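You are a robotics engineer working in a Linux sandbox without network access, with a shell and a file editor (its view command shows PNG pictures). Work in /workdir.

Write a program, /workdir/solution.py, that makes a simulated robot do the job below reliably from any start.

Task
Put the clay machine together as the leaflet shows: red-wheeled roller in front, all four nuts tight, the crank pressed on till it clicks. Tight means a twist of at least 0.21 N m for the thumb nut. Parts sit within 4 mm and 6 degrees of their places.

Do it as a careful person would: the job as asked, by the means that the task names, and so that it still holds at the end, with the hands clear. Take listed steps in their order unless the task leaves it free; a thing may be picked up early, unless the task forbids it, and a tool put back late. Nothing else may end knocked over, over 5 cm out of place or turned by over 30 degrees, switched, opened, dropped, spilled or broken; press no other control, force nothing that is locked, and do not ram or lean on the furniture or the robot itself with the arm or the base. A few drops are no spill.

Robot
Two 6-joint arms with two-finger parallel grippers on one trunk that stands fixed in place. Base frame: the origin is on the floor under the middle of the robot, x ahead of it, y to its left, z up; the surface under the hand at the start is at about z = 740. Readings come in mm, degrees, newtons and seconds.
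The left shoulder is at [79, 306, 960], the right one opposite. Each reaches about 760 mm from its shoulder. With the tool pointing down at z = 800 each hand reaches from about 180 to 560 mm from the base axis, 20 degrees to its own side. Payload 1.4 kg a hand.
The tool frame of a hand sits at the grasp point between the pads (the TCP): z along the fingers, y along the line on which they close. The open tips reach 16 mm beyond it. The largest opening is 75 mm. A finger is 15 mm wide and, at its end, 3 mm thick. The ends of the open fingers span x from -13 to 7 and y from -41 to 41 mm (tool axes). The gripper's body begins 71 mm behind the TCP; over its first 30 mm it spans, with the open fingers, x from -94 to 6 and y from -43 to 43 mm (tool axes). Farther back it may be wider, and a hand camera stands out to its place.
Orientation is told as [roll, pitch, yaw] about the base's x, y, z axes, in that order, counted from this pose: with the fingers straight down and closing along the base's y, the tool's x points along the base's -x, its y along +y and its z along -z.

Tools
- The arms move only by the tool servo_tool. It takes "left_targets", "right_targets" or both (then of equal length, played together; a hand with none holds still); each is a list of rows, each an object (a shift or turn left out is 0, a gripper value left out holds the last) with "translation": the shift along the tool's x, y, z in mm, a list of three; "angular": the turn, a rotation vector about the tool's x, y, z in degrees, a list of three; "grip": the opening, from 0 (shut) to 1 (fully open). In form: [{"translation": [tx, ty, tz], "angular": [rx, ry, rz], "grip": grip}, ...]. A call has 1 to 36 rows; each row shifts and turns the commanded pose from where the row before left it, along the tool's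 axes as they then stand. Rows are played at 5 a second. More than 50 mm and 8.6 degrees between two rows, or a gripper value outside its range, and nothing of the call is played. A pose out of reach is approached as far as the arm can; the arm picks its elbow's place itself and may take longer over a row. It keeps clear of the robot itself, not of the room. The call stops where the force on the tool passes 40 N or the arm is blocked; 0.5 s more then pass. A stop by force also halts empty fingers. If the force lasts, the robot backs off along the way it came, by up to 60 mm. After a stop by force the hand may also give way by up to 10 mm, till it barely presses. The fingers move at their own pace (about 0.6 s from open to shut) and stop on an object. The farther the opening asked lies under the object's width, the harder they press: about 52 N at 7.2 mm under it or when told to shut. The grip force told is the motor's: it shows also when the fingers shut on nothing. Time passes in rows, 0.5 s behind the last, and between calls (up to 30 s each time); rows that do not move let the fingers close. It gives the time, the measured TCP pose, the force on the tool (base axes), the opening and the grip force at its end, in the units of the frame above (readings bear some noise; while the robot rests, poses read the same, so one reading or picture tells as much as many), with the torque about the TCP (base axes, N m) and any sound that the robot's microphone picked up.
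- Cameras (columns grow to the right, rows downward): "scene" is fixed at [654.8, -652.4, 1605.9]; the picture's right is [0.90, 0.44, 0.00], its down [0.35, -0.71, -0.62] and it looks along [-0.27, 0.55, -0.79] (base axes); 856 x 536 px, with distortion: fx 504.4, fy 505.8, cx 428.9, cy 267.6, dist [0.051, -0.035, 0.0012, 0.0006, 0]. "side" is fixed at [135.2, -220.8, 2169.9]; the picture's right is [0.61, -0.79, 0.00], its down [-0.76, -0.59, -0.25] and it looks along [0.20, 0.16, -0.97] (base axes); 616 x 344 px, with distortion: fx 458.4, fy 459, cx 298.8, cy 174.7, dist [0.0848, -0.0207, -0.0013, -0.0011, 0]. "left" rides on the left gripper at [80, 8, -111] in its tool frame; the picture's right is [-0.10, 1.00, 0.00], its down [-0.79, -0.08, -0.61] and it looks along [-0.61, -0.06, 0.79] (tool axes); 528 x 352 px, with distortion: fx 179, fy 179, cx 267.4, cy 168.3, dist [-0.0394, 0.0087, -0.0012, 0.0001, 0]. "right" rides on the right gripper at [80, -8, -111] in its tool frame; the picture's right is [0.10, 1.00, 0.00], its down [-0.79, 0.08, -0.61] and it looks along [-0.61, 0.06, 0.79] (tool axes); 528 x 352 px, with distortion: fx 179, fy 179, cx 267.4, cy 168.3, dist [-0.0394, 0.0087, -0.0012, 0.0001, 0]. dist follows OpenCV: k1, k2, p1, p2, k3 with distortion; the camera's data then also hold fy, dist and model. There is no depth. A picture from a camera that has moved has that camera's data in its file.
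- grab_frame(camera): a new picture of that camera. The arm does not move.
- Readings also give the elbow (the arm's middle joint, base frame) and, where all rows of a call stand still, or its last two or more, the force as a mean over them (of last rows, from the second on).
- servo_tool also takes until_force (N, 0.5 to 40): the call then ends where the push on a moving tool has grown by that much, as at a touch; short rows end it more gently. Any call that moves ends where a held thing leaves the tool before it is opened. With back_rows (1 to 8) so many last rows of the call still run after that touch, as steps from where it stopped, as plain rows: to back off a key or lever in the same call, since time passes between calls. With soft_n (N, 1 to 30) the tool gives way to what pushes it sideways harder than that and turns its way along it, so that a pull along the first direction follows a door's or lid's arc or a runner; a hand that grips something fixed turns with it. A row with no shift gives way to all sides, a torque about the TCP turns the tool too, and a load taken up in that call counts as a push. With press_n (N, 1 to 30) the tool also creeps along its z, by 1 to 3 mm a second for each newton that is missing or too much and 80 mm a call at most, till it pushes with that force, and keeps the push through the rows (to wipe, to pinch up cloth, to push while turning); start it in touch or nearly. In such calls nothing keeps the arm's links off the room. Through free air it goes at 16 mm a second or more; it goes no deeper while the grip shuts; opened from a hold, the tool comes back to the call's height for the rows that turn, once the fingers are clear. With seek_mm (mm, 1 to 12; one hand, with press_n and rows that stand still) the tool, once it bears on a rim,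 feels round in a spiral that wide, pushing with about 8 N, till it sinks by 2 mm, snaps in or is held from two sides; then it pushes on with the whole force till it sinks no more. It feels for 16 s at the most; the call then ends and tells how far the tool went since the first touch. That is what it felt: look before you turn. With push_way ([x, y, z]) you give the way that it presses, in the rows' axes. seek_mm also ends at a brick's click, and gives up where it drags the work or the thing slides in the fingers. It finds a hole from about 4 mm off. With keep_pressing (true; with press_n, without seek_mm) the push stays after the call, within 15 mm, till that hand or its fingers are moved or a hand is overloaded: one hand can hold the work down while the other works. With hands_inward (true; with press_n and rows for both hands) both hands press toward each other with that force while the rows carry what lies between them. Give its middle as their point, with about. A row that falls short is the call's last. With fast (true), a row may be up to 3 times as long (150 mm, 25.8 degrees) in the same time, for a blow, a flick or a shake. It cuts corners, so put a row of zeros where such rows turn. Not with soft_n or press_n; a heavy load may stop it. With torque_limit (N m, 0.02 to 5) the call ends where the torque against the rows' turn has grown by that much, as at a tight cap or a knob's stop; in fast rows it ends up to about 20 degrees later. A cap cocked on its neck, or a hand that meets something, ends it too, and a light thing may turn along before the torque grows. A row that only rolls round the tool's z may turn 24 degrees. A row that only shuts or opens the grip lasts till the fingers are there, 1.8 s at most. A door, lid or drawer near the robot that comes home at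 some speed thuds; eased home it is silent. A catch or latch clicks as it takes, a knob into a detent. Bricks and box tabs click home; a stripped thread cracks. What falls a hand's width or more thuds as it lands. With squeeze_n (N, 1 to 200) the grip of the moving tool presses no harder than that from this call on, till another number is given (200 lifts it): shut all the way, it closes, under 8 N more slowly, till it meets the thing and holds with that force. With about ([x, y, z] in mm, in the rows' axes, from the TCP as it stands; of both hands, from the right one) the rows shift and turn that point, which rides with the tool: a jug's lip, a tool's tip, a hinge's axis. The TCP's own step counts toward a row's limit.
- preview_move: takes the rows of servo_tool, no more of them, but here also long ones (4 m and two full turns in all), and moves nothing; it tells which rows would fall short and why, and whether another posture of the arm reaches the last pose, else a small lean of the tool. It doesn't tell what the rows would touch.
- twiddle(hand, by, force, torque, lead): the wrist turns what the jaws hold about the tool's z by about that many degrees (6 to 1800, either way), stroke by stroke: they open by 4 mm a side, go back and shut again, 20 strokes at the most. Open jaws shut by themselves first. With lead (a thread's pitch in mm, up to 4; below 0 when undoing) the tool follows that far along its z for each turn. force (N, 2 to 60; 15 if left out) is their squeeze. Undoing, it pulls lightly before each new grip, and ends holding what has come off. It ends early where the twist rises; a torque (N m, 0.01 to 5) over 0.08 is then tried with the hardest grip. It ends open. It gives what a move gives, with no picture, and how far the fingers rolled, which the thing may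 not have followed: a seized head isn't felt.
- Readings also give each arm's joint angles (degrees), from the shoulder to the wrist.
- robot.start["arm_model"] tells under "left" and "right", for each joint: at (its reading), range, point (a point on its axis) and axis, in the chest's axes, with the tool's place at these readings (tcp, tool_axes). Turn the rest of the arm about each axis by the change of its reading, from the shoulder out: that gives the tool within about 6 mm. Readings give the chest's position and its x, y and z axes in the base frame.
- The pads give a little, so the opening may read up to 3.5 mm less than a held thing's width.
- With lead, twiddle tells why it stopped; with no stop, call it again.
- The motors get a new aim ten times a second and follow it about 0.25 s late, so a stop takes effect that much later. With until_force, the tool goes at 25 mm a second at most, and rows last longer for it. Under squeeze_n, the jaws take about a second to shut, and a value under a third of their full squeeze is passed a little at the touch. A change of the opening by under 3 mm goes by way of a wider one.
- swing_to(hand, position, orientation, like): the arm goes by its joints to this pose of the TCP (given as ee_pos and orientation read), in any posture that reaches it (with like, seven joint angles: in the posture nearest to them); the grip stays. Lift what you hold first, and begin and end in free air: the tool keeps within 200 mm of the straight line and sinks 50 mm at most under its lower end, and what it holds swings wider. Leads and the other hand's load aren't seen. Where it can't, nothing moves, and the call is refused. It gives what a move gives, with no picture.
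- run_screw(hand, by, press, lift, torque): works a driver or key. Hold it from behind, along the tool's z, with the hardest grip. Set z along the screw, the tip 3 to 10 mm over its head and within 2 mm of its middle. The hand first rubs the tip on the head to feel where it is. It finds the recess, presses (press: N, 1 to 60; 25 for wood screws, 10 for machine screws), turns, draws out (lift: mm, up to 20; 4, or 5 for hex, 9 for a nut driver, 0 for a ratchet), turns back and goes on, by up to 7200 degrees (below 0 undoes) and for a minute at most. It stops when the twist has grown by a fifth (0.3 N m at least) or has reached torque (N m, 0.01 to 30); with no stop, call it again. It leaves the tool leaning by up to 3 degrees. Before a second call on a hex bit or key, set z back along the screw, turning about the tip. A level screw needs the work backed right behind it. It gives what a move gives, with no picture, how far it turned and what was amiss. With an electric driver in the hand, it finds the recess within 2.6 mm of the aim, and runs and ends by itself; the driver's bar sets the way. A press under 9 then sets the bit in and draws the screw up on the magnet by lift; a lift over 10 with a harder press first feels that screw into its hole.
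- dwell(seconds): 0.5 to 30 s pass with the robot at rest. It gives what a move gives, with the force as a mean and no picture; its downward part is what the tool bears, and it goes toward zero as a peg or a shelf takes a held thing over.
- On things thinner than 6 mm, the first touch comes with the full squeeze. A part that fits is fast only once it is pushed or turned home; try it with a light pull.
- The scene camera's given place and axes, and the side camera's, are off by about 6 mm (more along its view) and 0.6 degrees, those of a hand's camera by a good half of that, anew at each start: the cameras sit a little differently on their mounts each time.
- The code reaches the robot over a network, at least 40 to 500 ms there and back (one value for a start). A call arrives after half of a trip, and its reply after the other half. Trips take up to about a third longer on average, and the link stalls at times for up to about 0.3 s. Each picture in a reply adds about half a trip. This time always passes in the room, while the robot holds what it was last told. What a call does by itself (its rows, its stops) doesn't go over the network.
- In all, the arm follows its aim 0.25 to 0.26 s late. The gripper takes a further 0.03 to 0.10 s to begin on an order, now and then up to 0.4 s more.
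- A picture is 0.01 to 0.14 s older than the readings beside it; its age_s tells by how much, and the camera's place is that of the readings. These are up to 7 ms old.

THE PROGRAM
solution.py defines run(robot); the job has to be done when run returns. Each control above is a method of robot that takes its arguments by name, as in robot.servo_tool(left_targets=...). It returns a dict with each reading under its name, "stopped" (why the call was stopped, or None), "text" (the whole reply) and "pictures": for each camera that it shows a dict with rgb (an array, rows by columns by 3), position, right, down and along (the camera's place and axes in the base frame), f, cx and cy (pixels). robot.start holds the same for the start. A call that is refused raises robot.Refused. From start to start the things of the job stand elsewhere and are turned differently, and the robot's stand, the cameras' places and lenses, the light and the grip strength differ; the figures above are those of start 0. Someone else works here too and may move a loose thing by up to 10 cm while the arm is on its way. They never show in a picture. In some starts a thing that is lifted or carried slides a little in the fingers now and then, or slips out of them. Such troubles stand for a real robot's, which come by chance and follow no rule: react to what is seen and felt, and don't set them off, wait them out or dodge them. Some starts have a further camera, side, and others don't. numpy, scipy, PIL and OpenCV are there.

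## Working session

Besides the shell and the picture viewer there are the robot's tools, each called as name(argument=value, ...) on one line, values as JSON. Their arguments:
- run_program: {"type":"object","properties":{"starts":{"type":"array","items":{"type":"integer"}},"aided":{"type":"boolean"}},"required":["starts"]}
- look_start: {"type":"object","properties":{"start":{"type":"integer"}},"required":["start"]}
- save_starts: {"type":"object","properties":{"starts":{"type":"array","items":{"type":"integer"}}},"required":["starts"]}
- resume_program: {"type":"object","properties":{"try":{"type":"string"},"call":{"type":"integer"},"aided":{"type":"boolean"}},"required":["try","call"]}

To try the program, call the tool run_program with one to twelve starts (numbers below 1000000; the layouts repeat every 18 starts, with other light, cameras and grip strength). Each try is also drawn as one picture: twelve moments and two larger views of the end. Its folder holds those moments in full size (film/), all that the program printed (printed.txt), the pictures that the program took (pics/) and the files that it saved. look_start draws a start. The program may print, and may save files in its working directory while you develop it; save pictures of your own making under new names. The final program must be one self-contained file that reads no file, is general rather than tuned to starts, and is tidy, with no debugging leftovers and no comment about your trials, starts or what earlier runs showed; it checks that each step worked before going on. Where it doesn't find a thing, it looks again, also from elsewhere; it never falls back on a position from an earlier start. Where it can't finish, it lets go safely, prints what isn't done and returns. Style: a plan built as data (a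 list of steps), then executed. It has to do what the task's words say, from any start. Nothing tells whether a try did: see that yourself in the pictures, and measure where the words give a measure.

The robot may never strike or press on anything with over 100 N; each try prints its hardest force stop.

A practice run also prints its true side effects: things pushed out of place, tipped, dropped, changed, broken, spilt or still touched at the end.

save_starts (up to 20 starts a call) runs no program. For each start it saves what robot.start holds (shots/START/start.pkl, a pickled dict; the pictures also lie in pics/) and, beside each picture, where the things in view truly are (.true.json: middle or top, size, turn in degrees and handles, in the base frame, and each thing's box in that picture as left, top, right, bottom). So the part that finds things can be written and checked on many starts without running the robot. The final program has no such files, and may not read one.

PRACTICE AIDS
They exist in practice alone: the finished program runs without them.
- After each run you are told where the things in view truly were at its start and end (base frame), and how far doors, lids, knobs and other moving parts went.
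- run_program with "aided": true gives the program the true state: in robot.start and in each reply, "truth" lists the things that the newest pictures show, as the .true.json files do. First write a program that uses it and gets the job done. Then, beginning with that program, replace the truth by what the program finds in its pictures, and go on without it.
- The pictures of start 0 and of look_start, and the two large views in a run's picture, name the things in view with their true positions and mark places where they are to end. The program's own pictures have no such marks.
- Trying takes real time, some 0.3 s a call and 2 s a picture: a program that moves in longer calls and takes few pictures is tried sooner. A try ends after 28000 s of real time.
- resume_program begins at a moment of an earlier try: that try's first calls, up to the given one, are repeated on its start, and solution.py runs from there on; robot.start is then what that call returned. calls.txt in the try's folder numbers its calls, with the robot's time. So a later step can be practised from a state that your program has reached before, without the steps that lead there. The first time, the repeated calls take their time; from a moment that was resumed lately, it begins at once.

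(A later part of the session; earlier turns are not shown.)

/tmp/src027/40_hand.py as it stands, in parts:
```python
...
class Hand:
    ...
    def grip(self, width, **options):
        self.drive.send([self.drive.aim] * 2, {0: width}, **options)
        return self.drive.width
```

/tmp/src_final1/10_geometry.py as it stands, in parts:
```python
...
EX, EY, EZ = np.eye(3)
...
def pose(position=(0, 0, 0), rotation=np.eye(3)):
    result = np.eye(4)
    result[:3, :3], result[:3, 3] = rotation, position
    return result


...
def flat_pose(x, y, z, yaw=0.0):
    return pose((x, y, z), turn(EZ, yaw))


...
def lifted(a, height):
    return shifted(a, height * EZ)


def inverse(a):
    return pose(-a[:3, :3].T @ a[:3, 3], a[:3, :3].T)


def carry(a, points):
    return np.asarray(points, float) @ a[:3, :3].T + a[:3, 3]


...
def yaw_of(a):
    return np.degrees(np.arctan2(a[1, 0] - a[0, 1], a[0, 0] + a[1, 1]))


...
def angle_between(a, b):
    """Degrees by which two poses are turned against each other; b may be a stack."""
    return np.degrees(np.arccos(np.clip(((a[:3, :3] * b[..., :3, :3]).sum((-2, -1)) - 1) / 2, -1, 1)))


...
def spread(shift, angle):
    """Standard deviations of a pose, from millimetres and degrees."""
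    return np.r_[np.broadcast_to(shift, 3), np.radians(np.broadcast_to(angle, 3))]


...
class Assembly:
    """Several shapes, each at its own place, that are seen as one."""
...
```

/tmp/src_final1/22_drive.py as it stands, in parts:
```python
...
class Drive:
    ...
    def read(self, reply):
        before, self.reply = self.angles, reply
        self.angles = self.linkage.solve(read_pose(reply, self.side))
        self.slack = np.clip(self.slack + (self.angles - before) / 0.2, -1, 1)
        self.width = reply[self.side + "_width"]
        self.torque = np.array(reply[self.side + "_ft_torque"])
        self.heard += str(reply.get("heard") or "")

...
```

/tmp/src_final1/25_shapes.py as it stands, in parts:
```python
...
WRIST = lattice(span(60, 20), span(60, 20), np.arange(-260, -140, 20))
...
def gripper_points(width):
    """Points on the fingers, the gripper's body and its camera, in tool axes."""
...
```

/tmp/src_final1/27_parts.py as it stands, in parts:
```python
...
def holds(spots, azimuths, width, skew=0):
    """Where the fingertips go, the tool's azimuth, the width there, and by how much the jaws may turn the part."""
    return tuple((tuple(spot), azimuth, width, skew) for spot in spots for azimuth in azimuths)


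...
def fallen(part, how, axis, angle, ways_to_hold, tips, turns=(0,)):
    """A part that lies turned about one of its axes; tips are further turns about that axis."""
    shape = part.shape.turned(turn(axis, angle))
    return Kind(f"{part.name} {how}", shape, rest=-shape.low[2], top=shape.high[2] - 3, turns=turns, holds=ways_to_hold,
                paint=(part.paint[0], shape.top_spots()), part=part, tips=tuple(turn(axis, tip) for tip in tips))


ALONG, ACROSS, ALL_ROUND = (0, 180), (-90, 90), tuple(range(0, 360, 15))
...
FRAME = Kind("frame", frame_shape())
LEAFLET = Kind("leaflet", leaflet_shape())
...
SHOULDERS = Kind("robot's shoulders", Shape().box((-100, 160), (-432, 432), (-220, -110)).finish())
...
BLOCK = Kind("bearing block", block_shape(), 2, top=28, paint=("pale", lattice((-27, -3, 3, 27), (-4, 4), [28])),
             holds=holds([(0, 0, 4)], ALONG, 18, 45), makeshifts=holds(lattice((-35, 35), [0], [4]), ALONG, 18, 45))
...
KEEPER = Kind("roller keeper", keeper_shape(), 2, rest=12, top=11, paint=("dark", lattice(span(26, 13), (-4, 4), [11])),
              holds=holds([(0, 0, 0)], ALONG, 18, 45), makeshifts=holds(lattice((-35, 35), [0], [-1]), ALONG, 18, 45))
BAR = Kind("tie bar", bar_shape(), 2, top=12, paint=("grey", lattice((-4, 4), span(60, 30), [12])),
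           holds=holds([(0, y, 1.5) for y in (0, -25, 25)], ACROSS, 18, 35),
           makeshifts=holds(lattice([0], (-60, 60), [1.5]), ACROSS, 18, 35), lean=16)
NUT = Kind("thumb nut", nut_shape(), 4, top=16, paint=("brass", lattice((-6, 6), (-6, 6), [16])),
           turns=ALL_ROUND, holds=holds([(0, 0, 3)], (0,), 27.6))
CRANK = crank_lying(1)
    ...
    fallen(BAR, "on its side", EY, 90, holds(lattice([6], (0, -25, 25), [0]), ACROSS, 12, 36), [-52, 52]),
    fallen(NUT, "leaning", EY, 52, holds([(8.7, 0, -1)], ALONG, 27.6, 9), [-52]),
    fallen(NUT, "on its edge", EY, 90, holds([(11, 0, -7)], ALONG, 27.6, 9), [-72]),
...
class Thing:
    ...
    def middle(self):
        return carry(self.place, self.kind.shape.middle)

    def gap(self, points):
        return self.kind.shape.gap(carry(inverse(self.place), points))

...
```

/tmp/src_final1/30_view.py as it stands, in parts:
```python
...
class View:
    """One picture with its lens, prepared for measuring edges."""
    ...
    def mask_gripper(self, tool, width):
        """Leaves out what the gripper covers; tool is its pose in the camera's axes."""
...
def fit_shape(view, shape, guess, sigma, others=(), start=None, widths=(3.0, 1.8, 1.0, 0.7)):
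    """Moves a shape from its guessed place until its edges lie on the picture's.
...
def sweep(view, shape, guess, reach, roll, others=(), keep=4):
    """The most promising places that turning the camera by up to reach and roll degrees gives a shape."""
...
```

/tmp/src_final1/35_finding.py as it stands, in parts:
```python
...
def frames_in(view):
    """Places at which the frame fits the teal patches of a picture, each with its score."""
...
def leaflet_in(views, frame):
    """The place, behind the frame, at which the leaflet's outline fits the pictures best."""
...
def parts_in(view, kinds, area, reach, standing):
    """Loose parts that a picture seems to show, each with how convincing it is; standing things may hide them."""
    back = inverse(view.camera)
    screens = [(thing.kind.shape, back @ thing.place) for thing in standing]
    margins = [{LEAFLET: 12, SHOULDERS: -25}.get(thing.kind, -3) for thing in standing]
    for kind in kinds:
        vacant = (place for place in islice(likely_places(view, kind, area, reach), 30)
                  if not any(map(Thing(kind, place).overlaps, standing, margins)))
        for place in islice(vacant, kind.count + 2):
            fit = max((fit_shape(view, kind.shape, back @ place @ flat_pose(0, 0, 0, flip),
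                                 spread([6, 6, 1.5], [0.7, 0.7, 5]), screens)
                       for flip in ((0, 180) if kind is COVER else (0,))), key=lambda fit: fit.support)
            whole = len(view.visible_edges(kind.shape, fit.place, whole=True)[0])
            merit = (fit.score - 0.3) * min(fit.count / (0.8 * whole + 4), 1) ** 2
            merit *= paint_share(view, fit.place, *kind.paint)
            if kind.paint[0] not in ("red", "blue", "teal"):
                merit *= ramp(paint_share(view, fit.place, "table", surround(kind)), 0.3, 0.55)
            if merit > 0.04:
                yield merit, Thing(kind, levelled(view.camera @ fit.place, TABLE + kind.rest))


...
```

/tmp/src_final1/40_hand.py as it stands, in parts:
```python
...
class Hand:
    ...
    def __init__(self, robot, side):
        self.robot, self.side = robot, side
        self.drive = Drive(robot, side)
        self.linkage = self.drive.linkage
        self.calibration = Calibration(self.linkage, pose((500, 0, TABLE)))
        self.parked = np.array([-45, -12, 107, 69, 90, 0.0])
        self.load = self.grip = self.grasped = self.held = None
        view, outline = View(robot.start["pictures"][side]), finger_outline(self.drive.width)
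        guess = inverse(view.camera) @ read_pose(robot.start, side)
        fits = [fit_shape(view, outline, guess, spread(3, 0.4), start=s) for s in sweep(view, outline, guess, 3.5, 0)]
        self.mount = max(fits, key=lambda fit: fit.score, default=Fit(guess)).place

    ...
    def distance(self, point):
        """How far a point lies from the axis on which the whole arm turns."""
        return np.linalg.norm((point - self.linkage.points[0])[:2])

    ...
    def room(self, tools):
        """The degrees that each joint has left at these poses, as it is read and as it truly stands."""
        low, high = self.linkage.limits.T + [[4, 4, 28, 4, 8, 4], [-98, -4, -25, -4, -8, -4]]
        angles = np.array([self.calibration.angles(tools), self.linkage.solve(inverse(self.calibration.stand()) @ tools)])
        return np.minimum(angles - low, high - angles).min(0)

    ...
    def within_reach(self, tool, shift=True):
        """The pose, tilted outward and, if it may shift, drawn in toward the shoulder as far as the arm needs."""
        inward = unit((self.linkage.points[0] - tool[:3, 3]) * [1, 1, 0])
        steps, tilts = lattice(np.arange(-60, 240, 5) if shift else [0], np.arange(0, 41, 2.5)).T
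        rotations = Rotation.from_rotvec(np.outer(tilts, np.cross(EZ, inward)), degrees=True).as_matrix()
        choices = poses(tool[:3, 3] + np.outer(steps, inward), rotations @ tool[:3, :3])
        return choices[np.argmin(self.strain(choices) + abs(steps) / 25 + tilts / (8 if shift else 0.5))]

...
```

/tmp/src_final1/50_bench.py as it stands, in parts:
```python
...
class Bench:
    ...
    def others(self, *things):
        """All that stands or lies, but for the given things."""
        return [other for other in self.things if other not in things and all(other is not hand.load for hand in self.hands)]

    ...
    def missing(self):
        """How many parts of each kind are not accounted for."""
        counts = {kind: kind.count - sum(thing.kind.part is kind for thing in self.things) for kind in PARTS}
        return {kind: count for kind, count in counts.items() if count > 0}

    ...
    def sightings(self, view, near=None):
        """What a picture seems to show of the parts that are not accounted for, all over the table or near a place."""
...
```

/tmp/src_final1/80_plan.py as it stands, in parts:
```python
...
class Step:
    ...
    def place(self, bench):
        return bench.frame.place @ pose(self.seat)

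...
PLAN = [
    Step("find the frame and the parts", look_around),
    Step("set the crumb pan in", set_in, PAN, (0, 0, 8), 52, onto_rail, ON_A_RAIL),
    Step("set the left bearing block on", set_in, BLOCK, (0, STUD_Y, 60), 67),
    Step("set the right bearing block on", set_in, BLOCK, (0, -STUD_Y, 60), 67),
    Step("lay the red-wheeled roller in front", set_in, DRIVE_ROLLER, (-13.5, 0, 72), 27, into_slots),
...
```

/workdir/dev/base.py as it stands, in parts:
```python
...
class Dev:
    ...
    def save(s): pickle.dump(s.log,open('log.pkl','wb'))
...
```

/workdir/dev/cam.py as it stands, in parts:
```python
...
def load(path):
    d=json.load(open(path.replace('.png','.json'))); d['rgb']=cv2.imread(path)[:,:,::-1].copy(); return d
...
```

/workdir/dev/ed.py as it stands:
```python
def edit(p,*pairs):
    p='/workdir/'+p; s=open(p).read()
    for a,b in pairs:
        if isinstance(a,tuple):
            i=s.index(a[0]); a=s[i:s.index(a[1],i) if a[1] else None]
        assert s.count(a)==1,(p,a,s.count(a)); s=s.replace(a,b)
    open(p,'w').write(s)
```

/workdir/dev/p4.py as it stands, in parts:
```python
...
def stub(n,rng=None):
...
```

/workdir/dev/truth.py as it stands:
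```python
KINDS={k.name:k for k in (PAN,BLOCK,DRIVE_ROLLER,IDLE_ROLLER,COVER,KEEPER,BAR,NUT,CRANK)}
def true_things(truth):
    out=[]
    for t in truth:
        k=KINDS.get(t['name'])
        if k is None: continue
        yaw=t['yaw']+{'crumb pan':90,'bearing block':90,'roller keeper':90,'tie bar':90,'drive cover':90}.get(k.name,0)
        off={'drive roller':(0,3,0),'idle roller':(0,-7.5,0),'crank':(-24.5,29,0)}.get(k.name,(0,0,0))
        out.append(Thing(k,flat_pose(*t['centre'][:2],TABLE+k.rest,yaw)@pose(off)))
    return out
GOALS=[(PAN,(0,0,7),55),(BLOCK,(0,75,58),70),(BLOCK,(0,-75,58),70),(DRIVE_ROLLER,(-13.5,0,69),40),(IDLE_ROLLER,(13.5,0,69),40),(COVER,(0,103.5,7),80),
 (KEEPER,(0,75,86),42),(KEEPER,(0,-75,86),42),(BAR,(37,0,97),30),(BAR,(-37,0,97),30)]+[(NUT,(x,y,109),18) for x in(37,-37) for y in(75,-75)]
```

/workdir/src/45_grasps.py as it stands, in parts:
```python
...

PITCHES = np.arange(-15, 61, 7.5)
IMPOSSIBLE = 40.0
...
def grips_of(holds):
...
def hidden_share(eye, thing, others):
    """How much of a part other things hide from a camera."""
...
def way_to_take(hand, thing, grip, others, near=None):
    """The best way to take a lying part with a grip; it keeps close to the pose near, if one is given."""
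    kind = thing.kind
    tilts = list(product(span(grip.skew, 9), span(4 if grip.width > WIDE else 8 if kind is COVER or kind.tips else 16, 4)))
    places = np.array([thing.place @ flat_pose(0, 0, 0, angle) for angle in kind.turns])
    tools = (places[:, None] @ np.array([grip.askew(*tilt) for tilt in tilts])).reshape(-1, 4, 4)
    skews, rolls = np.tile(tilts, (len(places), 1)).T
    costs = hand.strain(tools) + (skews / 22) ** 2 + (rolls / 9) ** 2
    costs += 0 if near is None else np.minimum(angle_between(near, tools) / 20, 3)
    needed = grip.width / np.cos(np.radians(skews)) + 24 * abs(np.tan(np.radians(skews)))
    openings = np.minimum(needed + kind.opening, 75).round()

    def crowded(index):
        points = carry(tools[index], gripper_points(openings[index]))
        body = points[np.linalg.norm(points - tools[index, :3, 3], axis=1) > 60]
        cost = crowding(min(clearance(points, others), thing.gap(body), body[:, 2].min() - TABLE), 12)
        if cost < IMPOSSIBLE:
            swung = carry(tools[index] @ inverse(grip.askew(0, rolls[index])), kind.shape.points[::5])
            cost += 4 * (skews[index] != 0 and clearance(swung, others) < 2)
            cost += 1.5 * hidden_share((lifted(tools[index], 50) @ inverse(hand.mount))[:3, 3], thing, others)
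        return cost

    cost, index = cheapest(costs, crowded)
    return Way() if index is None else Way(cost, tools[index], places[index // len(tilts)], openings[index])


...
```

View /tmp/a.png

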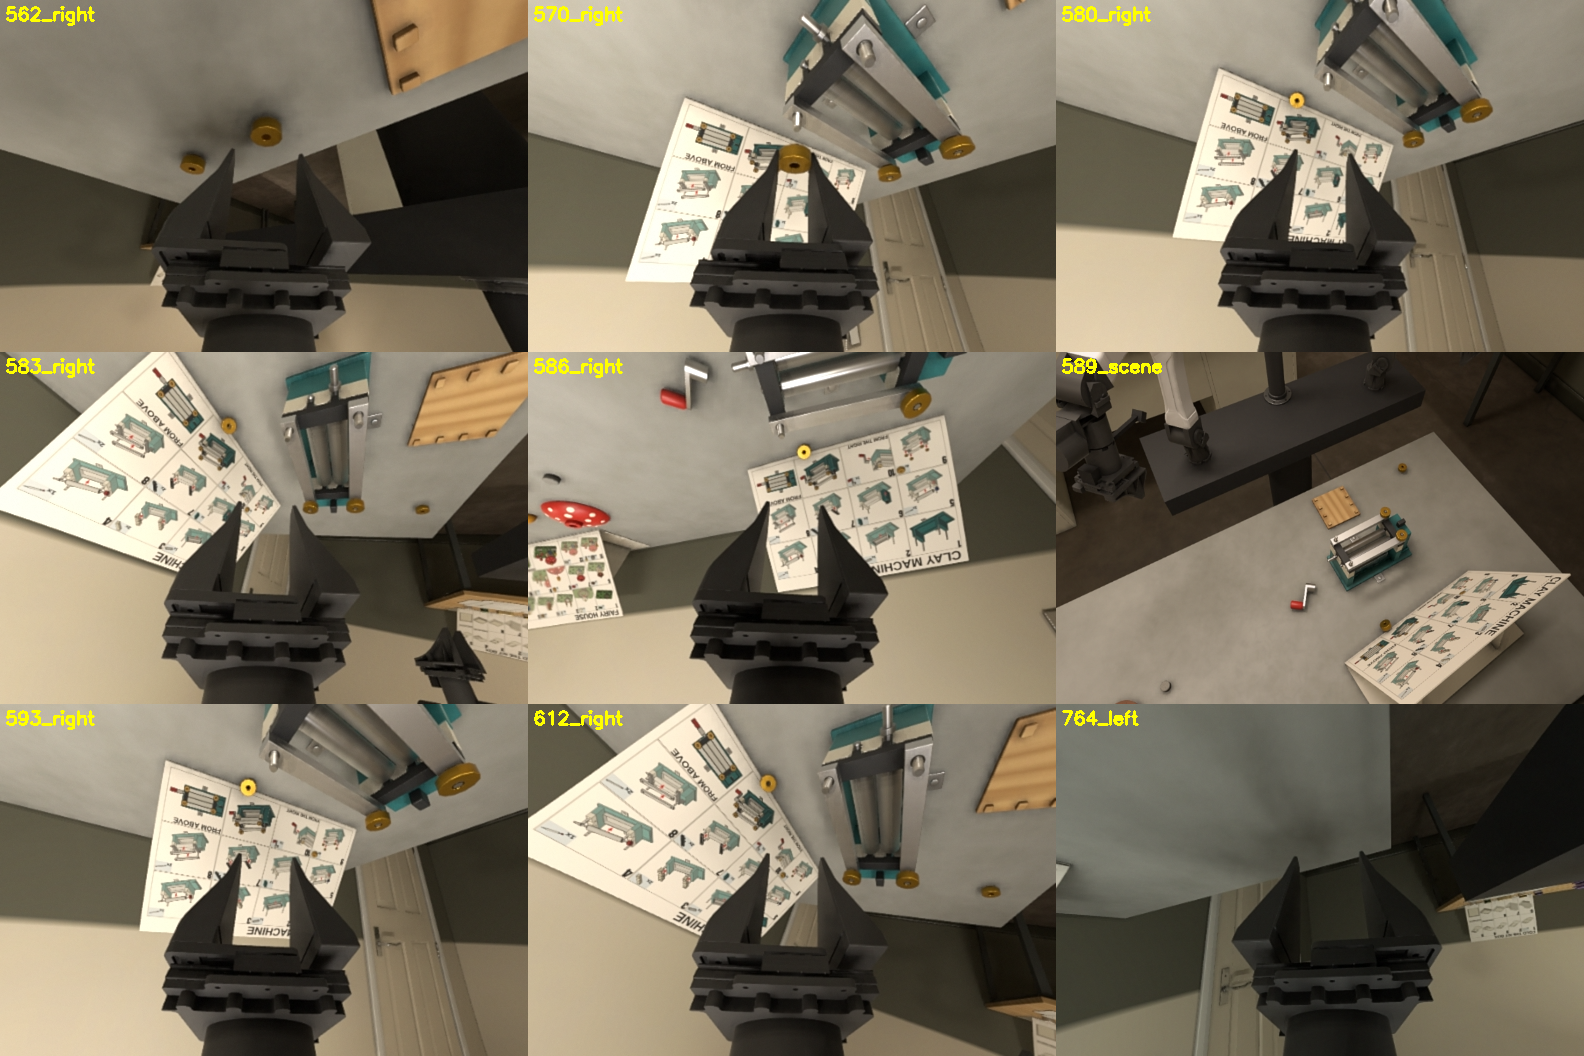

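View /tmp/b.png

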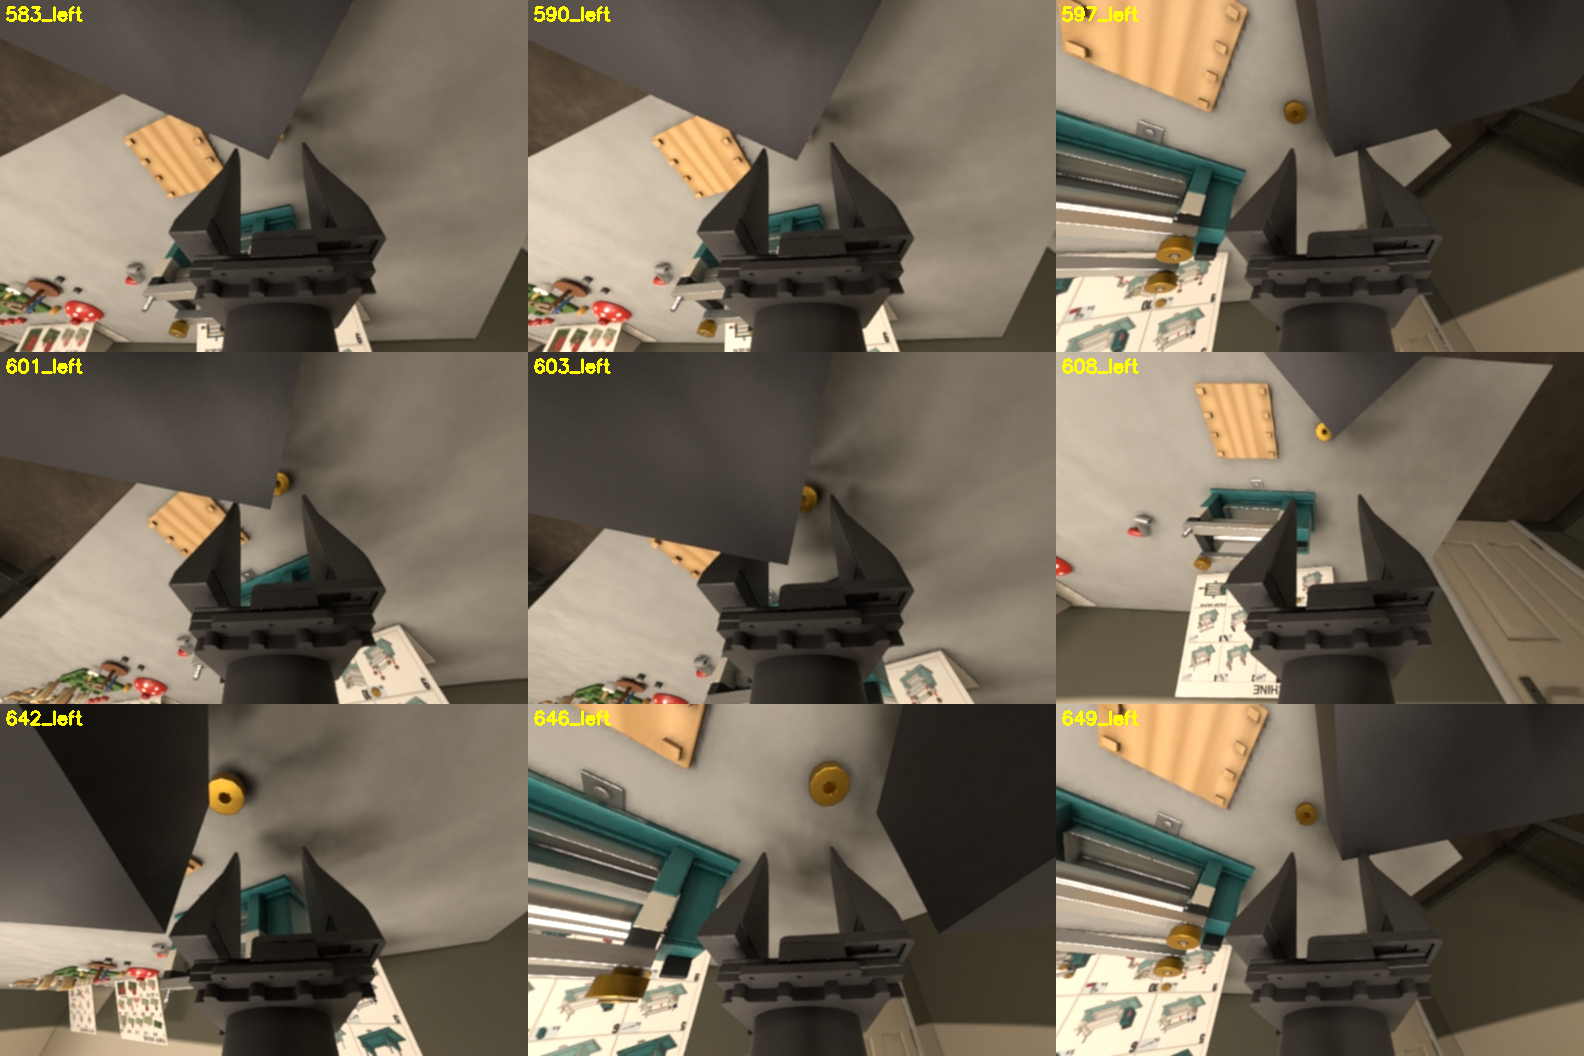

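```bash
cd /workdir && sed -n 1,60p dev/mock.py; cat dev/mk.sh; ls dev; cat dev/tail.py 2>/dev/null | head -90
```

```text
# dry run of the whole plan on an ideal robot without pictures: python dev/mock.py layout...
exec(open('/workdir/dev/p4.py').read().split("if __name__")[0])
class Fake:
    class Refused(Exception): pass
    def __init__(s,st): s.start=st; s.state=dict(st); s.T={k:read_pose(st,k) for k in('left','right')}; s.rows=0; s.calls=0; s.b=None; s.worst=(99,)
    def reply(s,side,**kw):
        T=s.T[side]; s.calls+=1; s.state.update({side+'_ee_pos':T[:3,3].tolist(),side+'_orientation':Rotation.from_matrix(T[:3,:3]*[-1,1,-1]).as_euler('xyz',degrees=True).tolist(),'stopped':None,'heard':None,side+'_ft_torque':[0,0,.1]}); s.state.update(kw); return dict(s.state)
    def servo_tool(s,left_targets=None,right_targets=None,torque_limit=None):
        side='left' if left_targets else 'right'; rows=left_targets or right_targets; assert len(rows)<=36; b=s.b; h=next(h for h in b.hands if h.side==side)
        if torque_limit and b.trip.thing.place[2,3]<TABLE+111.6: return s.reply(side,stopped='torque',**{side+'_ft_torque':[0,0,-.4]})
        for r in rows:
            s.T[side]=s.T[side]@nudge(np.r_[r['translation'],np.radians(r['angular'])]); s.rows+=1
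            if 'grip' in r: s.state[side+'_width']=r['grip']*75 or (b.trip or h).grip.width
            if CHECK:
                T=h.calibration.tool(h.linkage.solve(s.T[side]),h.drive.slack); P=carry(T,gripper_points(round(s.state[side+'_width'])))
                for o in b.others(b.trip.thing if b.trip else None):
                    g=o.gap(P[P[:,2]>T[2,3]+25])
                    if h.load is not None and not b.robot.tag.startswith('set'): g=min(g,o.gap(carry(T@h.held,h.load.kind.shape.points[::4])))
                    if g<0 and o.kind is not ROLLER_REST: HITS[b.robot.tag,o.kind.name]=min(round(g),HITS.get((b.robot.tag,o.kind.name),0))
        return s.reply(side,heard='snap' if b.robot.tag=='set crank' and len(rows)==5 else None)
    def swing_to(s,hand,position,orientation,like): s.T[hand]=read_pose({hand+'_ee_pos':position,hand+'_orientation':orientation},hand); return s.reply(hand)
class V0: camera=np.eye(4)
Bench.look_afresh=lambda s:None; Bench.observe=lambda s,h:V0; Bench.locate=lambda *a:True; Bench.check_load=lambda *a:True
Bench.measure=lambda s,h,v,t,p=():Fit(t.place,score=.7,count=100); Bench.overview=lambda s:{}
CHECK=True; crank_angle=lambda *a:5
os.chdir('/workdir')
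for n in map(int,sys.argv[1:]):
    b=stub(n,np.random.default_rng(int(os.environ['S'])+n) if os.environ.get('S') else None); f=Fake(pickle.load(open('shots/%d/start.pkl'%n,'rb'))); b.robot.robot=f; b.robot.Refused=f.Refused; f.b=b; HITS={}; b.trip=None; t0=time.time()
    b.robot.say=(lambda *a:(print(*a),a[0]=='SETBACK' and traceback.print_exc(-3))) if os.environ.get('V') else lambda *a:None; b.robot.checkpoint=lambda *a:None
    for h in b.hands: h.robot=b.robot; h.parked=np.array([-45,-12,107,69,90,0.]); h.drive.lag*=0; h.drive.leading=(lambda d:lambda path,start:([a for a in path],np.zeros(6)))(h.drive); h.drive.resting=lambda a:a
    _B=Bench; Bench=lambda robot:b; PLAN[0].action=lambda *a:None
    _run(b.robot); Bench=_B
    print(n,'calls',f.calls,'rows',f.rows,'t%.0f'%(time.time()-t0),HITS,flush=True)
#!/bin/bash
# [CK=path/ck_x.pkl] mk.sh [extra files]: dev build
cd /workdir; (for f in src/*.py; do cat $f; echo; echo; done; cat dev/truth.py "$@" dev/harness.py
[ -n "$CK" ] && python -c "import base64,zlib;print('CHECKPOINT=%r'%base64.b64encode(zlib.compress(open('$CK','rb').read())))") > solution.py; python -c "import ast;ast.parse(open('solution.py').read())"
a2.py
base.py
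cal.pkl
cam.py
cmd.py
crank.py
d1.py
d2.py
d3.py
drop.py
e1.py
e2.py
e3.py
e4.py
e5.py
e6.py
e7.py
e8.py
e9.py
ed.py
elb.py
env.py
f1.py
f2.py
f3.py
f4.py
f5.py
f6.py
f7.py
f8.py
final.py
frames.json
g1.py
g2.py
g3.py
g4.py
h1.py
h2.py
harness.py
leaf.py
lg.py
loc.py
mk.sh
mock.py
p3.py
p4.py
p5.py
p6.py
p7.py
pan.py
pan2.py
perr.py
q1.py
q10.py
q2.py
q3.py
q4.py
q5.py
q6.py
q7.py
q8.py
q9.py
r1.py
r2.py
replay.py
rp.py
shapes0.py
show.py
slips.py
stock.py
strokes.py
sv.py
t.py
t1.py
t2.py
tch.py
touch.py
tr.py
true16.pkl
truth.py
views.txt
x0.py
x1.py
x2.py
x3.py
x4.py
x5.py
x6.py
x7.py
x8.py
x9.py
zoom.py
```

```bash
cd /workdir && sed -n '1,/if __name__/p' dev/p4.py | cut -c1-400; cat dev/harness.py | cut -c1-260; cat dev/truth.py | cut -c1-200; grep -v "# dev$" src/35_finding.py | sed -n '1,/^def parts_in/p' | sed -n '/^def tints_of/,$p' | grep -v '^$' | head -120
```

```text
# offline planner test on all layouts
exec(open('/workdir/dev/lg.py').read())
FR=json.load(open('dev/frames.json'))
Bench.look_afresh=lambda s:None
def stub(n,rng=None):
    st=pickle.load(open('shots/%d/start.pkl'%n,'rb')); T={}
    for f in glob.glob('shots/%d/pics/*.true.json'%n):
        j=json.load(open(f)); j=j if isinstance(j,list) else j['things']
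        for t in j: T[t['name'],tuple(t['centre'])]=t
    class R: start=st
    b=Bench.__new__(Bench); b.robot=Recorder(type('R',(),dict(start=st,Refused=None))); b.hands=[]
    for side in('left','right'):
        h=Hand.__new__(Hand); h.side=side; h.drive=Drive(b.robot,side); h.linkage=h.drive.linkage; h.calibration=Calibration(h.linkage,pose((500,0,TABLE))); h.load=None; h.mount=inverse(View(st["pictures"][side]).camera)@read_pose(st,side)
        if rng is not None: h.calibration.values=h.calibration.USUAL+rng.normal(size=30)*h.calibration.SPREAD*np.r_[[.4]*6,[.7]*24]
        b.hands.append(h)
    f=FR[str(n)] if isinstance(FR,dict) else FR[n]
    F=flat_pose(403,460,TABLE,45) if n==3 else flat_pose(510 if f[0]<535 else 560,round((f[1]+10)/50)*50-10,TABLE)
    b.frame=Thing(FRAME,F,True); 
    cf='/tmp/leaf%d.npy'%n
    if not os.path.exists(cf): np.save(cf,leaflet_in([View(p) for k,p in st['pictures'].items() if k in('scene','side')],F))
    b.things=[b.frame,Thing(LEAFLET,np.load(cf)@pose((-8,0,0)),True)]+true_things(T.values()); b.phantoms=[]; b.failed_trips=[]
    b.hands=[h for h in b.hands if h.distance(F[:3,3])<760]
    b.ground=ConvexHull(np.vstack([t.points()[:,:2] for t in b.things if t.kind is not LEAFLET]))
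    R=[t.place for t in b.things if t.kind in ROLLERS]; b.things+=[Thing(SHOULDERS,pose((0,0,960)),True),Thing(ROLLER_REST,flat_pose(*np.mean(R,0)[:2,3],TABLE,yaw_of(R[0])),True)]
    return b
if __name__=='__main__':

# ---- dev harness
import pickle, time, traceback, io, base64, zlib
_G = globals()
class _P(pickle.Pickler):
    def persistent_id(s, o):
        if isinstance(o, Recorder): return ('robot',)
        if isinstance(o, Kind): return ('name', next((k for k, v in _G.items() if v is o), None) or FALLEN.index(o))
        if isinstance(o, type) and _G.get(o.__name__) is o and o.__module__ == Kind.__module__: return ('name', o.__name__)
class Recorder:
    def __init__(s, robot):
        s.robot, s.start, s.Refused, s.log, s.tag, s.base = robot, robot.start, robot.Refused, [], '', 0
    def __getattr__(s, name):
        if name.startswith('__'): raise AttributeError(name)
        def call(**kw):
            rep = getattr(s.robot, name)(**kw)
            s.log.append(dict(rep, call=name, args=kw, tag=s.tag, n=s.base + len(s.log) + 1))
            return rep
        return call
    def note(s, **kw):
        if s.log: s.log[-1].update(kw)
    def say(s, *a):
        with open('said.txt', 'a') as f: print('[%d]' % (s.base + len(s.log)), *a, file=f)
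    def save(s): pickle.dump((s.start, s.log), open('log.pkl', 'wb'))
    def checkpoint(s, name, state):
        f = io.BytesIO(); n = s.base + len(s.log); _P(f).dump((n, state)); open('ck_%s.pkl' % name, 'wb').write(f.getvalue()); s.say('checkpoint', name, 'call', n)
    def restore(s, data=None):
        class U(pickle.Unpickler):
            def persistent_load(u, p): return s if p[0] == 'robot' else FALLEN[p[1]] if isinstance(p[1], int) else _G[p[1]]
        s.base, state = U(io.BytesIO(data or zlib.decompress(base64.b64decode(CHECKPOINT)))).load(); return state
np.set_printoptions(precision=2, suppress=True, linewidth=200)
def six(a): return as_six(a) * [1, 1, 1, 57.3, 57.3, 57.3]
if 'run' in _G:
    _run = run
    def run(robot):
        rec = Recorder(robot)
        try: _run(rec)
        finally: rec.save()
KINDS={k.name:k for k in (PAN,BLOCK,DRIVE_ROLLER,IDLE_ROLLER,COVER,KEEPER,BAR,NUT,CRANK)}
def true_things(truth):
    out=[]
    for t in truth:
        k=KINDS.get(t['name'])
        if k is None: continue
        yaw=t['yaw']+{'crumb pan':90,'bearing block':90,'roller keeper':90,'tie bar':90,'drive cover':90}.get(k.name,0)
        off={'drive roller':(0,3,0),'idle roller':(0,-7.5,0),'crank':(-24.5,29,0)}.get(k.name,(0,0,0))
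        out.append(Thing(k,flat_pose(*t['centre'][:2],TABLE+k.rest,yaw)@pose(off)))
    return out
GOALS=[(PAN,(0,0,7),55),(BLOCK,(0,75,58),70),(BLOCK,(0,-75,58),70),(DRIVE_ROLLER,(-13.5,0,69),40),(IDLE_ROLLER,(13.5,0,69),40),(COVER,(0,103.5,7),80),
 (KEEPER,(0,75,86),42),(KEEPER,(0,-75,86),42),(BAR,(37,0,97),30),(BAR,(-37,0,97),30)]+[(NUT,(x,y,109),18) for x in(37,-37) for y in(75,-75)]
def tints_of(view, frame):
    """How clearly each pixel has each of the parts' colours, judged against the table's."""
    logs = np.log(cv2.GaussianBlur(view.rgb.astype(np.float32), (0, 0), 0.6) + 8)
    ground = carry(inverse(view.camera) @ frame, lattice(np.arange(-220, 170, 8), span(450, 8), [0]))
    ground = ground[view.shows(ground)]
    table = view.sample(logs, view.project(ground)) if len(ground) > 30 else logs[view.free > 0]
    red, green, blue = np.moveaxis(logs - np.median(table, axis=0), -1, 0)
    light, warm, yellow = (red + green + blue) / 3, red - green, green - blue
    body = carry(inverse(view.camera) @ frame, FRAME.shape.points[FRAME.shape.points[:, 2] < WALL_TOP + 1])
    unexplained = cv2.fillConvexPoly(np.ones_like(light), cv2.convexHull(view.project(body).astype(np.int32)), 0.4)
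    plain = ramp(abs(warm), 0.25, 0.12) * ramp(abs(yellow + 0.04), 0.3, 0.16)
    return {"red": ramp(warm, 0.35, 0.6), "blue": ramp(yellow, -0.22, -0.42), "brass": ramp(yellow, 0.32, 0.48),
            "teal": ramp(warm, -0.15, -0.32) * ramp(yellow, -0.35, -0.2) * unexplained,
            "dark": plain * ramp(light, -0.35, -0.6), "pale": plain * ramp(light, -0.1, 0.15),
            "grey": plain * ramp(light, -1.0, -0.6), "table": plain * ramp(abs(light), 0.6, 0.35)}
def paint_share(view, place, colour, spots):
    """How well the picture has a colour at the spots of a part that lies at a place (camera axes)."""
    spots = carry(place, spots)
    spots = spots[view.shows(spots)]
    return view.sample(view.tints[colour], view.project(spots)).mean() if len(spots) else 0.5
def surround(kind):
    """Spots on the table all around a part."""
    angles, middle = np.arange(24) * np.pi / 12, kind.shape.middle[:2]
    ring = middle + np.c_[np.cos(angles), np.sin(angles)] * (kind.shape.high[:2] - middle + 22)
    return np.c_[ring, np.full(len(ring), -kind.rest)]
@cache
def outline_of(kind):
    """Points and directions of a part's outline as it is seen from above."""
    eye = np.array([0, 0, 5000.0])
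    points, tangents = kind.shape.contours(eye)
    keep = (abs(points[:, 2] - kind.top) < (7 if kind.tips else 1)) & (abs(tangents[:, 2]) < 0.5) & ~kind.shape.hides(eye, points)
    some = np.flatnonzero(keep)[thin_out(keep.sum(), 48)]
    return points[some], tangents[some]
def likely_places(view, kind, area, reach):
    """Slides a part's outline and colour over the table as the picture shows it; gives level places, best first.
    The search covers reach (x, y) millimetres to either side of the pose area.
    """
    cell, pad = 3, 38
    rows, columns = (2 * (np.array(reach) // cell + pad) + 1).astype(int)
    grid = lattice((np.arange(rows) - rows // 2) * cell, (np.arange(columns) - columns // 2) * cell, [kind.rest + kind.top])
    plane = inverse(view.camera) @ area
    seen = carry(plane, grid)
    shown = np.flatnonzero(view.shows(seen) & (np.linalg.norm(seen, axis=1) < 4.5 * view.focal[0]))
    if len(shown) < 100:
        return
    pixels = view.project(seen[shown])
    slopes = [view.project(seen[shown] + plane[:3, axis]) - pixels for axis in (0, 1)]
    layers = np.zeros((9, rows * columns), np.float32)
    for way, angle in enumerate(np.arange(8) * np.pi / 8):
        along = np.cos(angle) * slopes[0] + np.sin(angle) * slopes[1]
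        layers[way, shown] = view.edge_score(pixels[:, None], along[:, None, ::-1] * [-1, 1], 1.6)
    layers[8, shown] = view.tints[kind.paint[0]][tuple(np.rint(pixels[:, ::-1]).astype(int).T)]
    layers = layers.reshape(9, rows, columns)
    def gather(ways, points):
        total = np.zeros((rows - 2 * pad, columns - 2 * pad), np.float32)
        for way, (i, j) in zip(ways, np.rint(points[:, :2] / cell).astype(int)):
            total += layers[way, pad + i:rows - pad + i, pad + j:columns - pad + j]
        return total / len(points)
    points, tangents = outline_of(kind)
    step = np.degrees(6 / np.linalg.norm(points[:, :2], axis=1).max())
    best = turned = 0
    for yaw in np.arange(0, 360 / len(kind.turns), step):
        rotation = turn(EZ, yaw).T
        ways = np.rint(np.arctan2(*(tangents @ rotation)[:, 1::-1].T) * 8 / np.pi).astype(int) % 8
        score = (gather(ways, points @ rotation) + 0.05) * gather([8] * len(points), kind.paint[1] @ rotation)
        best, turned = np.maximum(best, score), np.where(score > best, yaw, turned)
    while best.max() > 0.11:
        i, j = np.unravel_index(best.argmax(), best.shape)
        yield area @ flat_pose(*grid[(i + pad) * columns + j + pad, :2], kind.rest, turned[i, j])
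        best[max(i - 6, 0):i + 7, max(j - 6, 0):j + 7] = 0
def parts_in(view, kinds, area, reach, standing):
```

```bash
cd /workdir && python - <<'E'
exec(open('/workdir/dev/ed.py').read())
edit('src/45_grasps.py',("PITCHES = np.arange(-15, 61, 7.5)","PITCHES = np.arange(-30, 61, 7.5)"))
edit('src/27_parts.py',('''    fallen(NUT, "leaning",''','''    fallen(NUT, "propped up", EY, 26, holds([(4.8, 0, 2)], ALONG, 27.6, 18), [-26]),
    fallen(NUT, "leaning",'''))
edit('src/35_finding.py',('''    margins = [{LEAFLET: 12, SHOULDERS: -25}.get(thing.kind, -3) for thing in standing]
    for kind in kinds:
''','''    for kind in kinds:
        astray = any(other.tips and other.part is kind.part for other in kinds)
        margins = [{LEAFLET: -14 if astray else 12, SHOULDERS: -25}.get(thing.kind, -3) for thing in standing]
'''))
E
cat > /tmp/a1.py <<'E'
exec(open('/workdir/dev/p4.py').read().split("if __name__")[0])
b=stub(3); b.things=[t for t in b.things if t.fitted]; h=b.hands[0]
for s in PLAN[1:11]: b.things.append(Thing(s.kind,s.place(b),True))
sh=[t for t in b.things if t.kind is SHOULDERS][0]
nut=Thing(NUT,flat_pose(182,436,740)); b.things.append(nut)
for g in grips_of(NUT.holds):
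    w=way_to_take(h,nut,g,b.others(nut))
    if w.tool is None: print(g.pitch,'none'); continue
    P=carry(w.tool,gripper_points(w.opening))
    print(g.pitch,'cost %.2f'%w.cost,'az %.0f'%yaw_of(w.place),'gap %.0f'%sh.kind.shape.gap(carry(inverse(sh.place),P),99),'wrist %.0f'%sh.kind.shape.gap(carry(inverse(sh.place)@w.tool,WRIST),99),'hid',hidden_share((lifted(w.tool,50)@inverse(h.mount))[:3,3],nut,b.others(nut)),'cam',(h.within_reach(lifted(w.tool,75))@inverse(h.mount))[:3,3].round(),'room',h.room(w.tool).round())
E
cat > /tmp/b1.py <<'E'
exec(open('/workdir/dev/p4.py').read().split("if __name__")[0])
D='runs/039_start722/pics/'
def V(n):
    j=json.load(open(D+n+'.json')); j['rgb']=cv2.imread(D+n+'.png')[:,:,::-1].copy(); return View(j)
b=stub(2); F=b.frame.place; cams={}
vs=[]
for n in('006_scene','007_side'):
    v=V(n); f=frames_in(v); f=sorted(f,key=lambda s:-s[0]); v.camera=cams[n[4:]]=F@inverse(f[0][1])@v.camera; vs.append(v)
L=leaflet_in(vs,F); print('leaflet',L[:3,3],yaw_of(L)); np.save('/tmp/L722.npy',L); pickle.dump(cams,open('/tmp/cams722.pkl','wb'))
b.things=[t for t in b.things if t.fitted and t.kind is not LEAFLET]+[Thing(LEAFLET,L,True),Thing(CRANK,flat_pose(522,-209,750,-35)@pose((-24.5,29,0)))]
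for s in PLAN[1:11]+PLAN[11:17:2]: b.things.append(Thing(s.kind,s.place(b),True))
b.upset={NUT}; print([k.name for k in b.missing()])
machine=Assembly((t.kind.shape,inverse(F)@t.place) for t in b.things if t.kind in(FRAME,BLOCK,KEEPER,BAR))
for n in('767_scene','768_side','586_right','593_right','612_right','774_left','782_right','801_right'):
    v=V(n)
    if n[4:] in cams: v.camera=cams[n[4:]]
    else:
        h=[h for h in b.hands if h.side==n[4:]][0]; v.mask_gripper(h.mount,46); g=inverse(v.camera)@F
        fit=max((fit_shape(v,machine,g,spread(20,5),[],s) for s in [g,*sweep(v,machine,g,10,6,[])]),key=lambda f:f.support); v.camera=F@inverse(fit.place); print('  frame %.2f'%fit.score,fit.count)
    print(n,[(t.kind.name[10:],'%.2f'%m,t.middle().round().tolist(),round(yaw_of(t.place))) for m,t in sorted(b.sightings(v),key=lambda s:-s[0])[:6]],flush=True)
E
(python /tmp/a1.py > /tmp/a1.txt 2>&1 &) ; timeout 200 python /tmp/b1.py; cat /tmp/a1.txt
```

```text
leaflet [789.08  20.81 740.  ] 3.199607109991489
['thumb nut']
767_scene [('', '0.24', [689.0, -60.0, 748.0], 0), ('leaning', '0.19', [688.0, -59.0, 754.0], 0), ('on its edge', '0.17', [686.0, -59.0, 754.0], 0), ('propped up', '0.13', [693.0, -62.0, 752.0], 173), ('leaning', '0.13', [695.0, -59.0, 754.0], -165), ('upside down', '0.12', [688.0, -58.0, 748.0], 0)]
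768_side [('', '0.31', [687.0, -59.0, 748.0], 0), ('upside down', '0.27', [689.0, -61.0, 748.0], 0), ('leaning', '0.22', [687.0, -59.0, 754.0], -163), ('propped up', '0.19', [686.0, -59.0, 752.0], 57), ('on its edge', '0.09', [683.0, -57.0, 754.0], -156)]
  frame 0.44 646
586_right [('', '0.19', [692.0, -59.0, 748.0], 0), ('propped up', '0.17', [689.0, -59.0, 752.0], 19), ('upside down', '0.09', [688.0, -58.0, 748.0], 0), ('leaning', '0.04', [678.0, -64.0, 754.0], -34)]
  frame 0.47 946
593_right [('', '0.20', [683.0, -61.0, 748.0], 0), ('propped up', '0.15', [681.0, -61.0, 752.0], 19)]
  frame 0.48 1110
612_right [('', '0.34', [313.0, 260.0, 748.0], 0), ('upside down', '0.20', [310.0, 266.0, 748.0], 0), ('propped up', '0.20', [317.0, 250.0, 752.0], -72), ('leaning', '0.17', [316.0, 252.0, 754.0], -65), ('', '0.12', [685.0, -59.0, 748.0], 0), ('on its edge', '0.10', [316.0, 252.0, 754.0], -74)]
  frame 0.52 1517
774_left [('', '0.21', [690.0, -62.0, 748.0], 0)]
  frame 0.52 1295
782_right [('', '0.05', [685.0, -59.0, 748.0], 0)]
  frame 0.55 831
801_right [('propped up', '0.16', [685.0, -63.0, 752.0], 135), ('', '0.16', [685.0, -59.0, 748.0], 0), ('upside down', '0.13', [689.0, -56.0, 748.0], 0)]
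-30.0 cost 0.12 az 60 gap 10 wrist 62 hid 0.0 cam [170. 432. 968.] room [ 91.  71.  34.  34.  77. 108.]
-22.5 cost 0.86 az 60 gap 10 wrist 60 hid 0.5 cam [161. 416. 965.] room [ 91.  78.  26.  42.  77. 107.]
-15.0 cost 1.55 az 60 gap 10 wrist 59 hid 1.0 cam [152. 400. 960.] room [ 92.  84.  19.  50.  78. 106.]
-7.5 cost 1.84 az 45 gap 17 wrist 62 hid 1.0 cam [131. 397. 953.] room [ 96.  91.  12.  58.  80. 112.]
0.0 cost 2.75 az 0 gap 15 wrist 66 hid 0.75 cam [102. 461. 943.] room [100.  96.   7.  59.  74.  70.]
7.5 cost 4.35 az 0 gap 6 wrist 57 hid 0.75 cam [ 87. 460. 933.] room [95. 97.  2. 64. 69. 66.]
15.0 none
22.5 none
30.0 none
37.5 none
45.0 none
52.5 none
60.0 none
```

```bash
cd /workdir && python - <<'E'
exec(open('/workdir/dev/ed.py').read())
edit('src/45_grasps.py',('''    """The best way to take a lying part with a grip; it keeps close to the pose near, if one is given."""''',
'''    """The best way to take a lying part with a grip: unlike those that have failed, and close to the pose near."""'''),
('''    needed = grip.width /''','''    for failed in hand.failed_ways:
        costs += (thing.distance(failed) < 50) * np.exp(-(angle_between(failed, tools) / 30) ** 2)
    needed = grip.width /'''),
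('''            cost += 1.5 * hidden_share(''','''            cost += sum(3 * (1 - other.gap(body) / 30) ** 2 for other in others if other.kind is SHOULDERS)
            cost += 1.5 * hidden_share('''))
edit('src/40_hand.py',('''        self.load = self.grip = self.grasped = self.held = None
''','''        self.load = self.grip = self.grasped = self.held = None
        self.failed_ways = []
'''))
E
grep -n "def approach" -A32 src/60_handling.py; for s in 722 723; do awk '/grab_frame/{if($1-p>50)print FILENAME,p,$1; p=$1}' runs/039_start$s/calls.txt; done; sed -n 683,692p runs/039_start722/calls.txt
```

```text
33:def approach(bench, hand, thing, grip):
34-    """Comes over a lying part and looks at it twice on the way down; gives the way to take it."""
35-    way, looks, seen = Way(), 0, False
36-    for _ in range(6):
37-        before, way = way, way_to_take(hand, thing, grip, bench.others(thing), way.tool)
38-        if way.tool is None:
39-            break
40-        if looks and angle_between(before.tool, way.tool) > 25:
41-            looks = 0
42-        if looks == 2:
43-            return way
44-        camera_height = (way.tool @ inverse(hand.mount) - way.tool)[2, 3]
45-        move, height = (hand.glide, np.clip(95 - camera_height, 28, 66)) if looks else (hand.travel, 75)
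46-        move(hand.within_reach(lifted(way.tool, height)), opening=way.opening)
47-        view = bench.observe(hand)
48-        seen = bench.locate(hand, view, thing, spread([2, 2, 0.5], [0.5, 0.5, 1]) if seen else spread([9, 9, 1], [0.5, 0.5, 4]))
49-        if seen is False:
50-            bench.lose(thing, view, upset=False)
51-            raise Setback(f"the {thing.kind.name} is not where it was")
52-        looks += 1
53-    raise Setback(f"the {thing.kind.name} cannot be taken as planned")
54-
55-
56-def take(bench, trip):
57-    """Picks a part up from where it lies."""
58-    hand, thing = trip.hand, trip.thing
59-    bench.robot.tag = "take " + thing.kind.name  # dev
60-    bench.make_way(hand)
61-    way = approach(bench, hand, thing, trip.grip)
62-    try:
63-        close_on(hand, thing, trip.grip, way)
64-    except Setback:
65-        hand.rise(60)
runs/039_start722/calls.txt 307 406
runs/039_start722/calls.txt 423 501
runs/039_start722/calls.txt 601 699
runs/039_start723/calls.txt 265 340
runs/039_start723/calls.txt 357 432
runs/039_start723/calls.txt 450 525
683 2063.2 s swing_to
684 2069.8 s servo_tool
685 2071.2 s servo_tool
686 2077.1 s servo_tool
687 2078.6 s servo_tool
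688 2079.7 s swing_to
689 2086.0 s servo_tool
690 2087.6 s servo_tool
691 2088.9 s servo_tool
692 2090.4 s servo_tool
```

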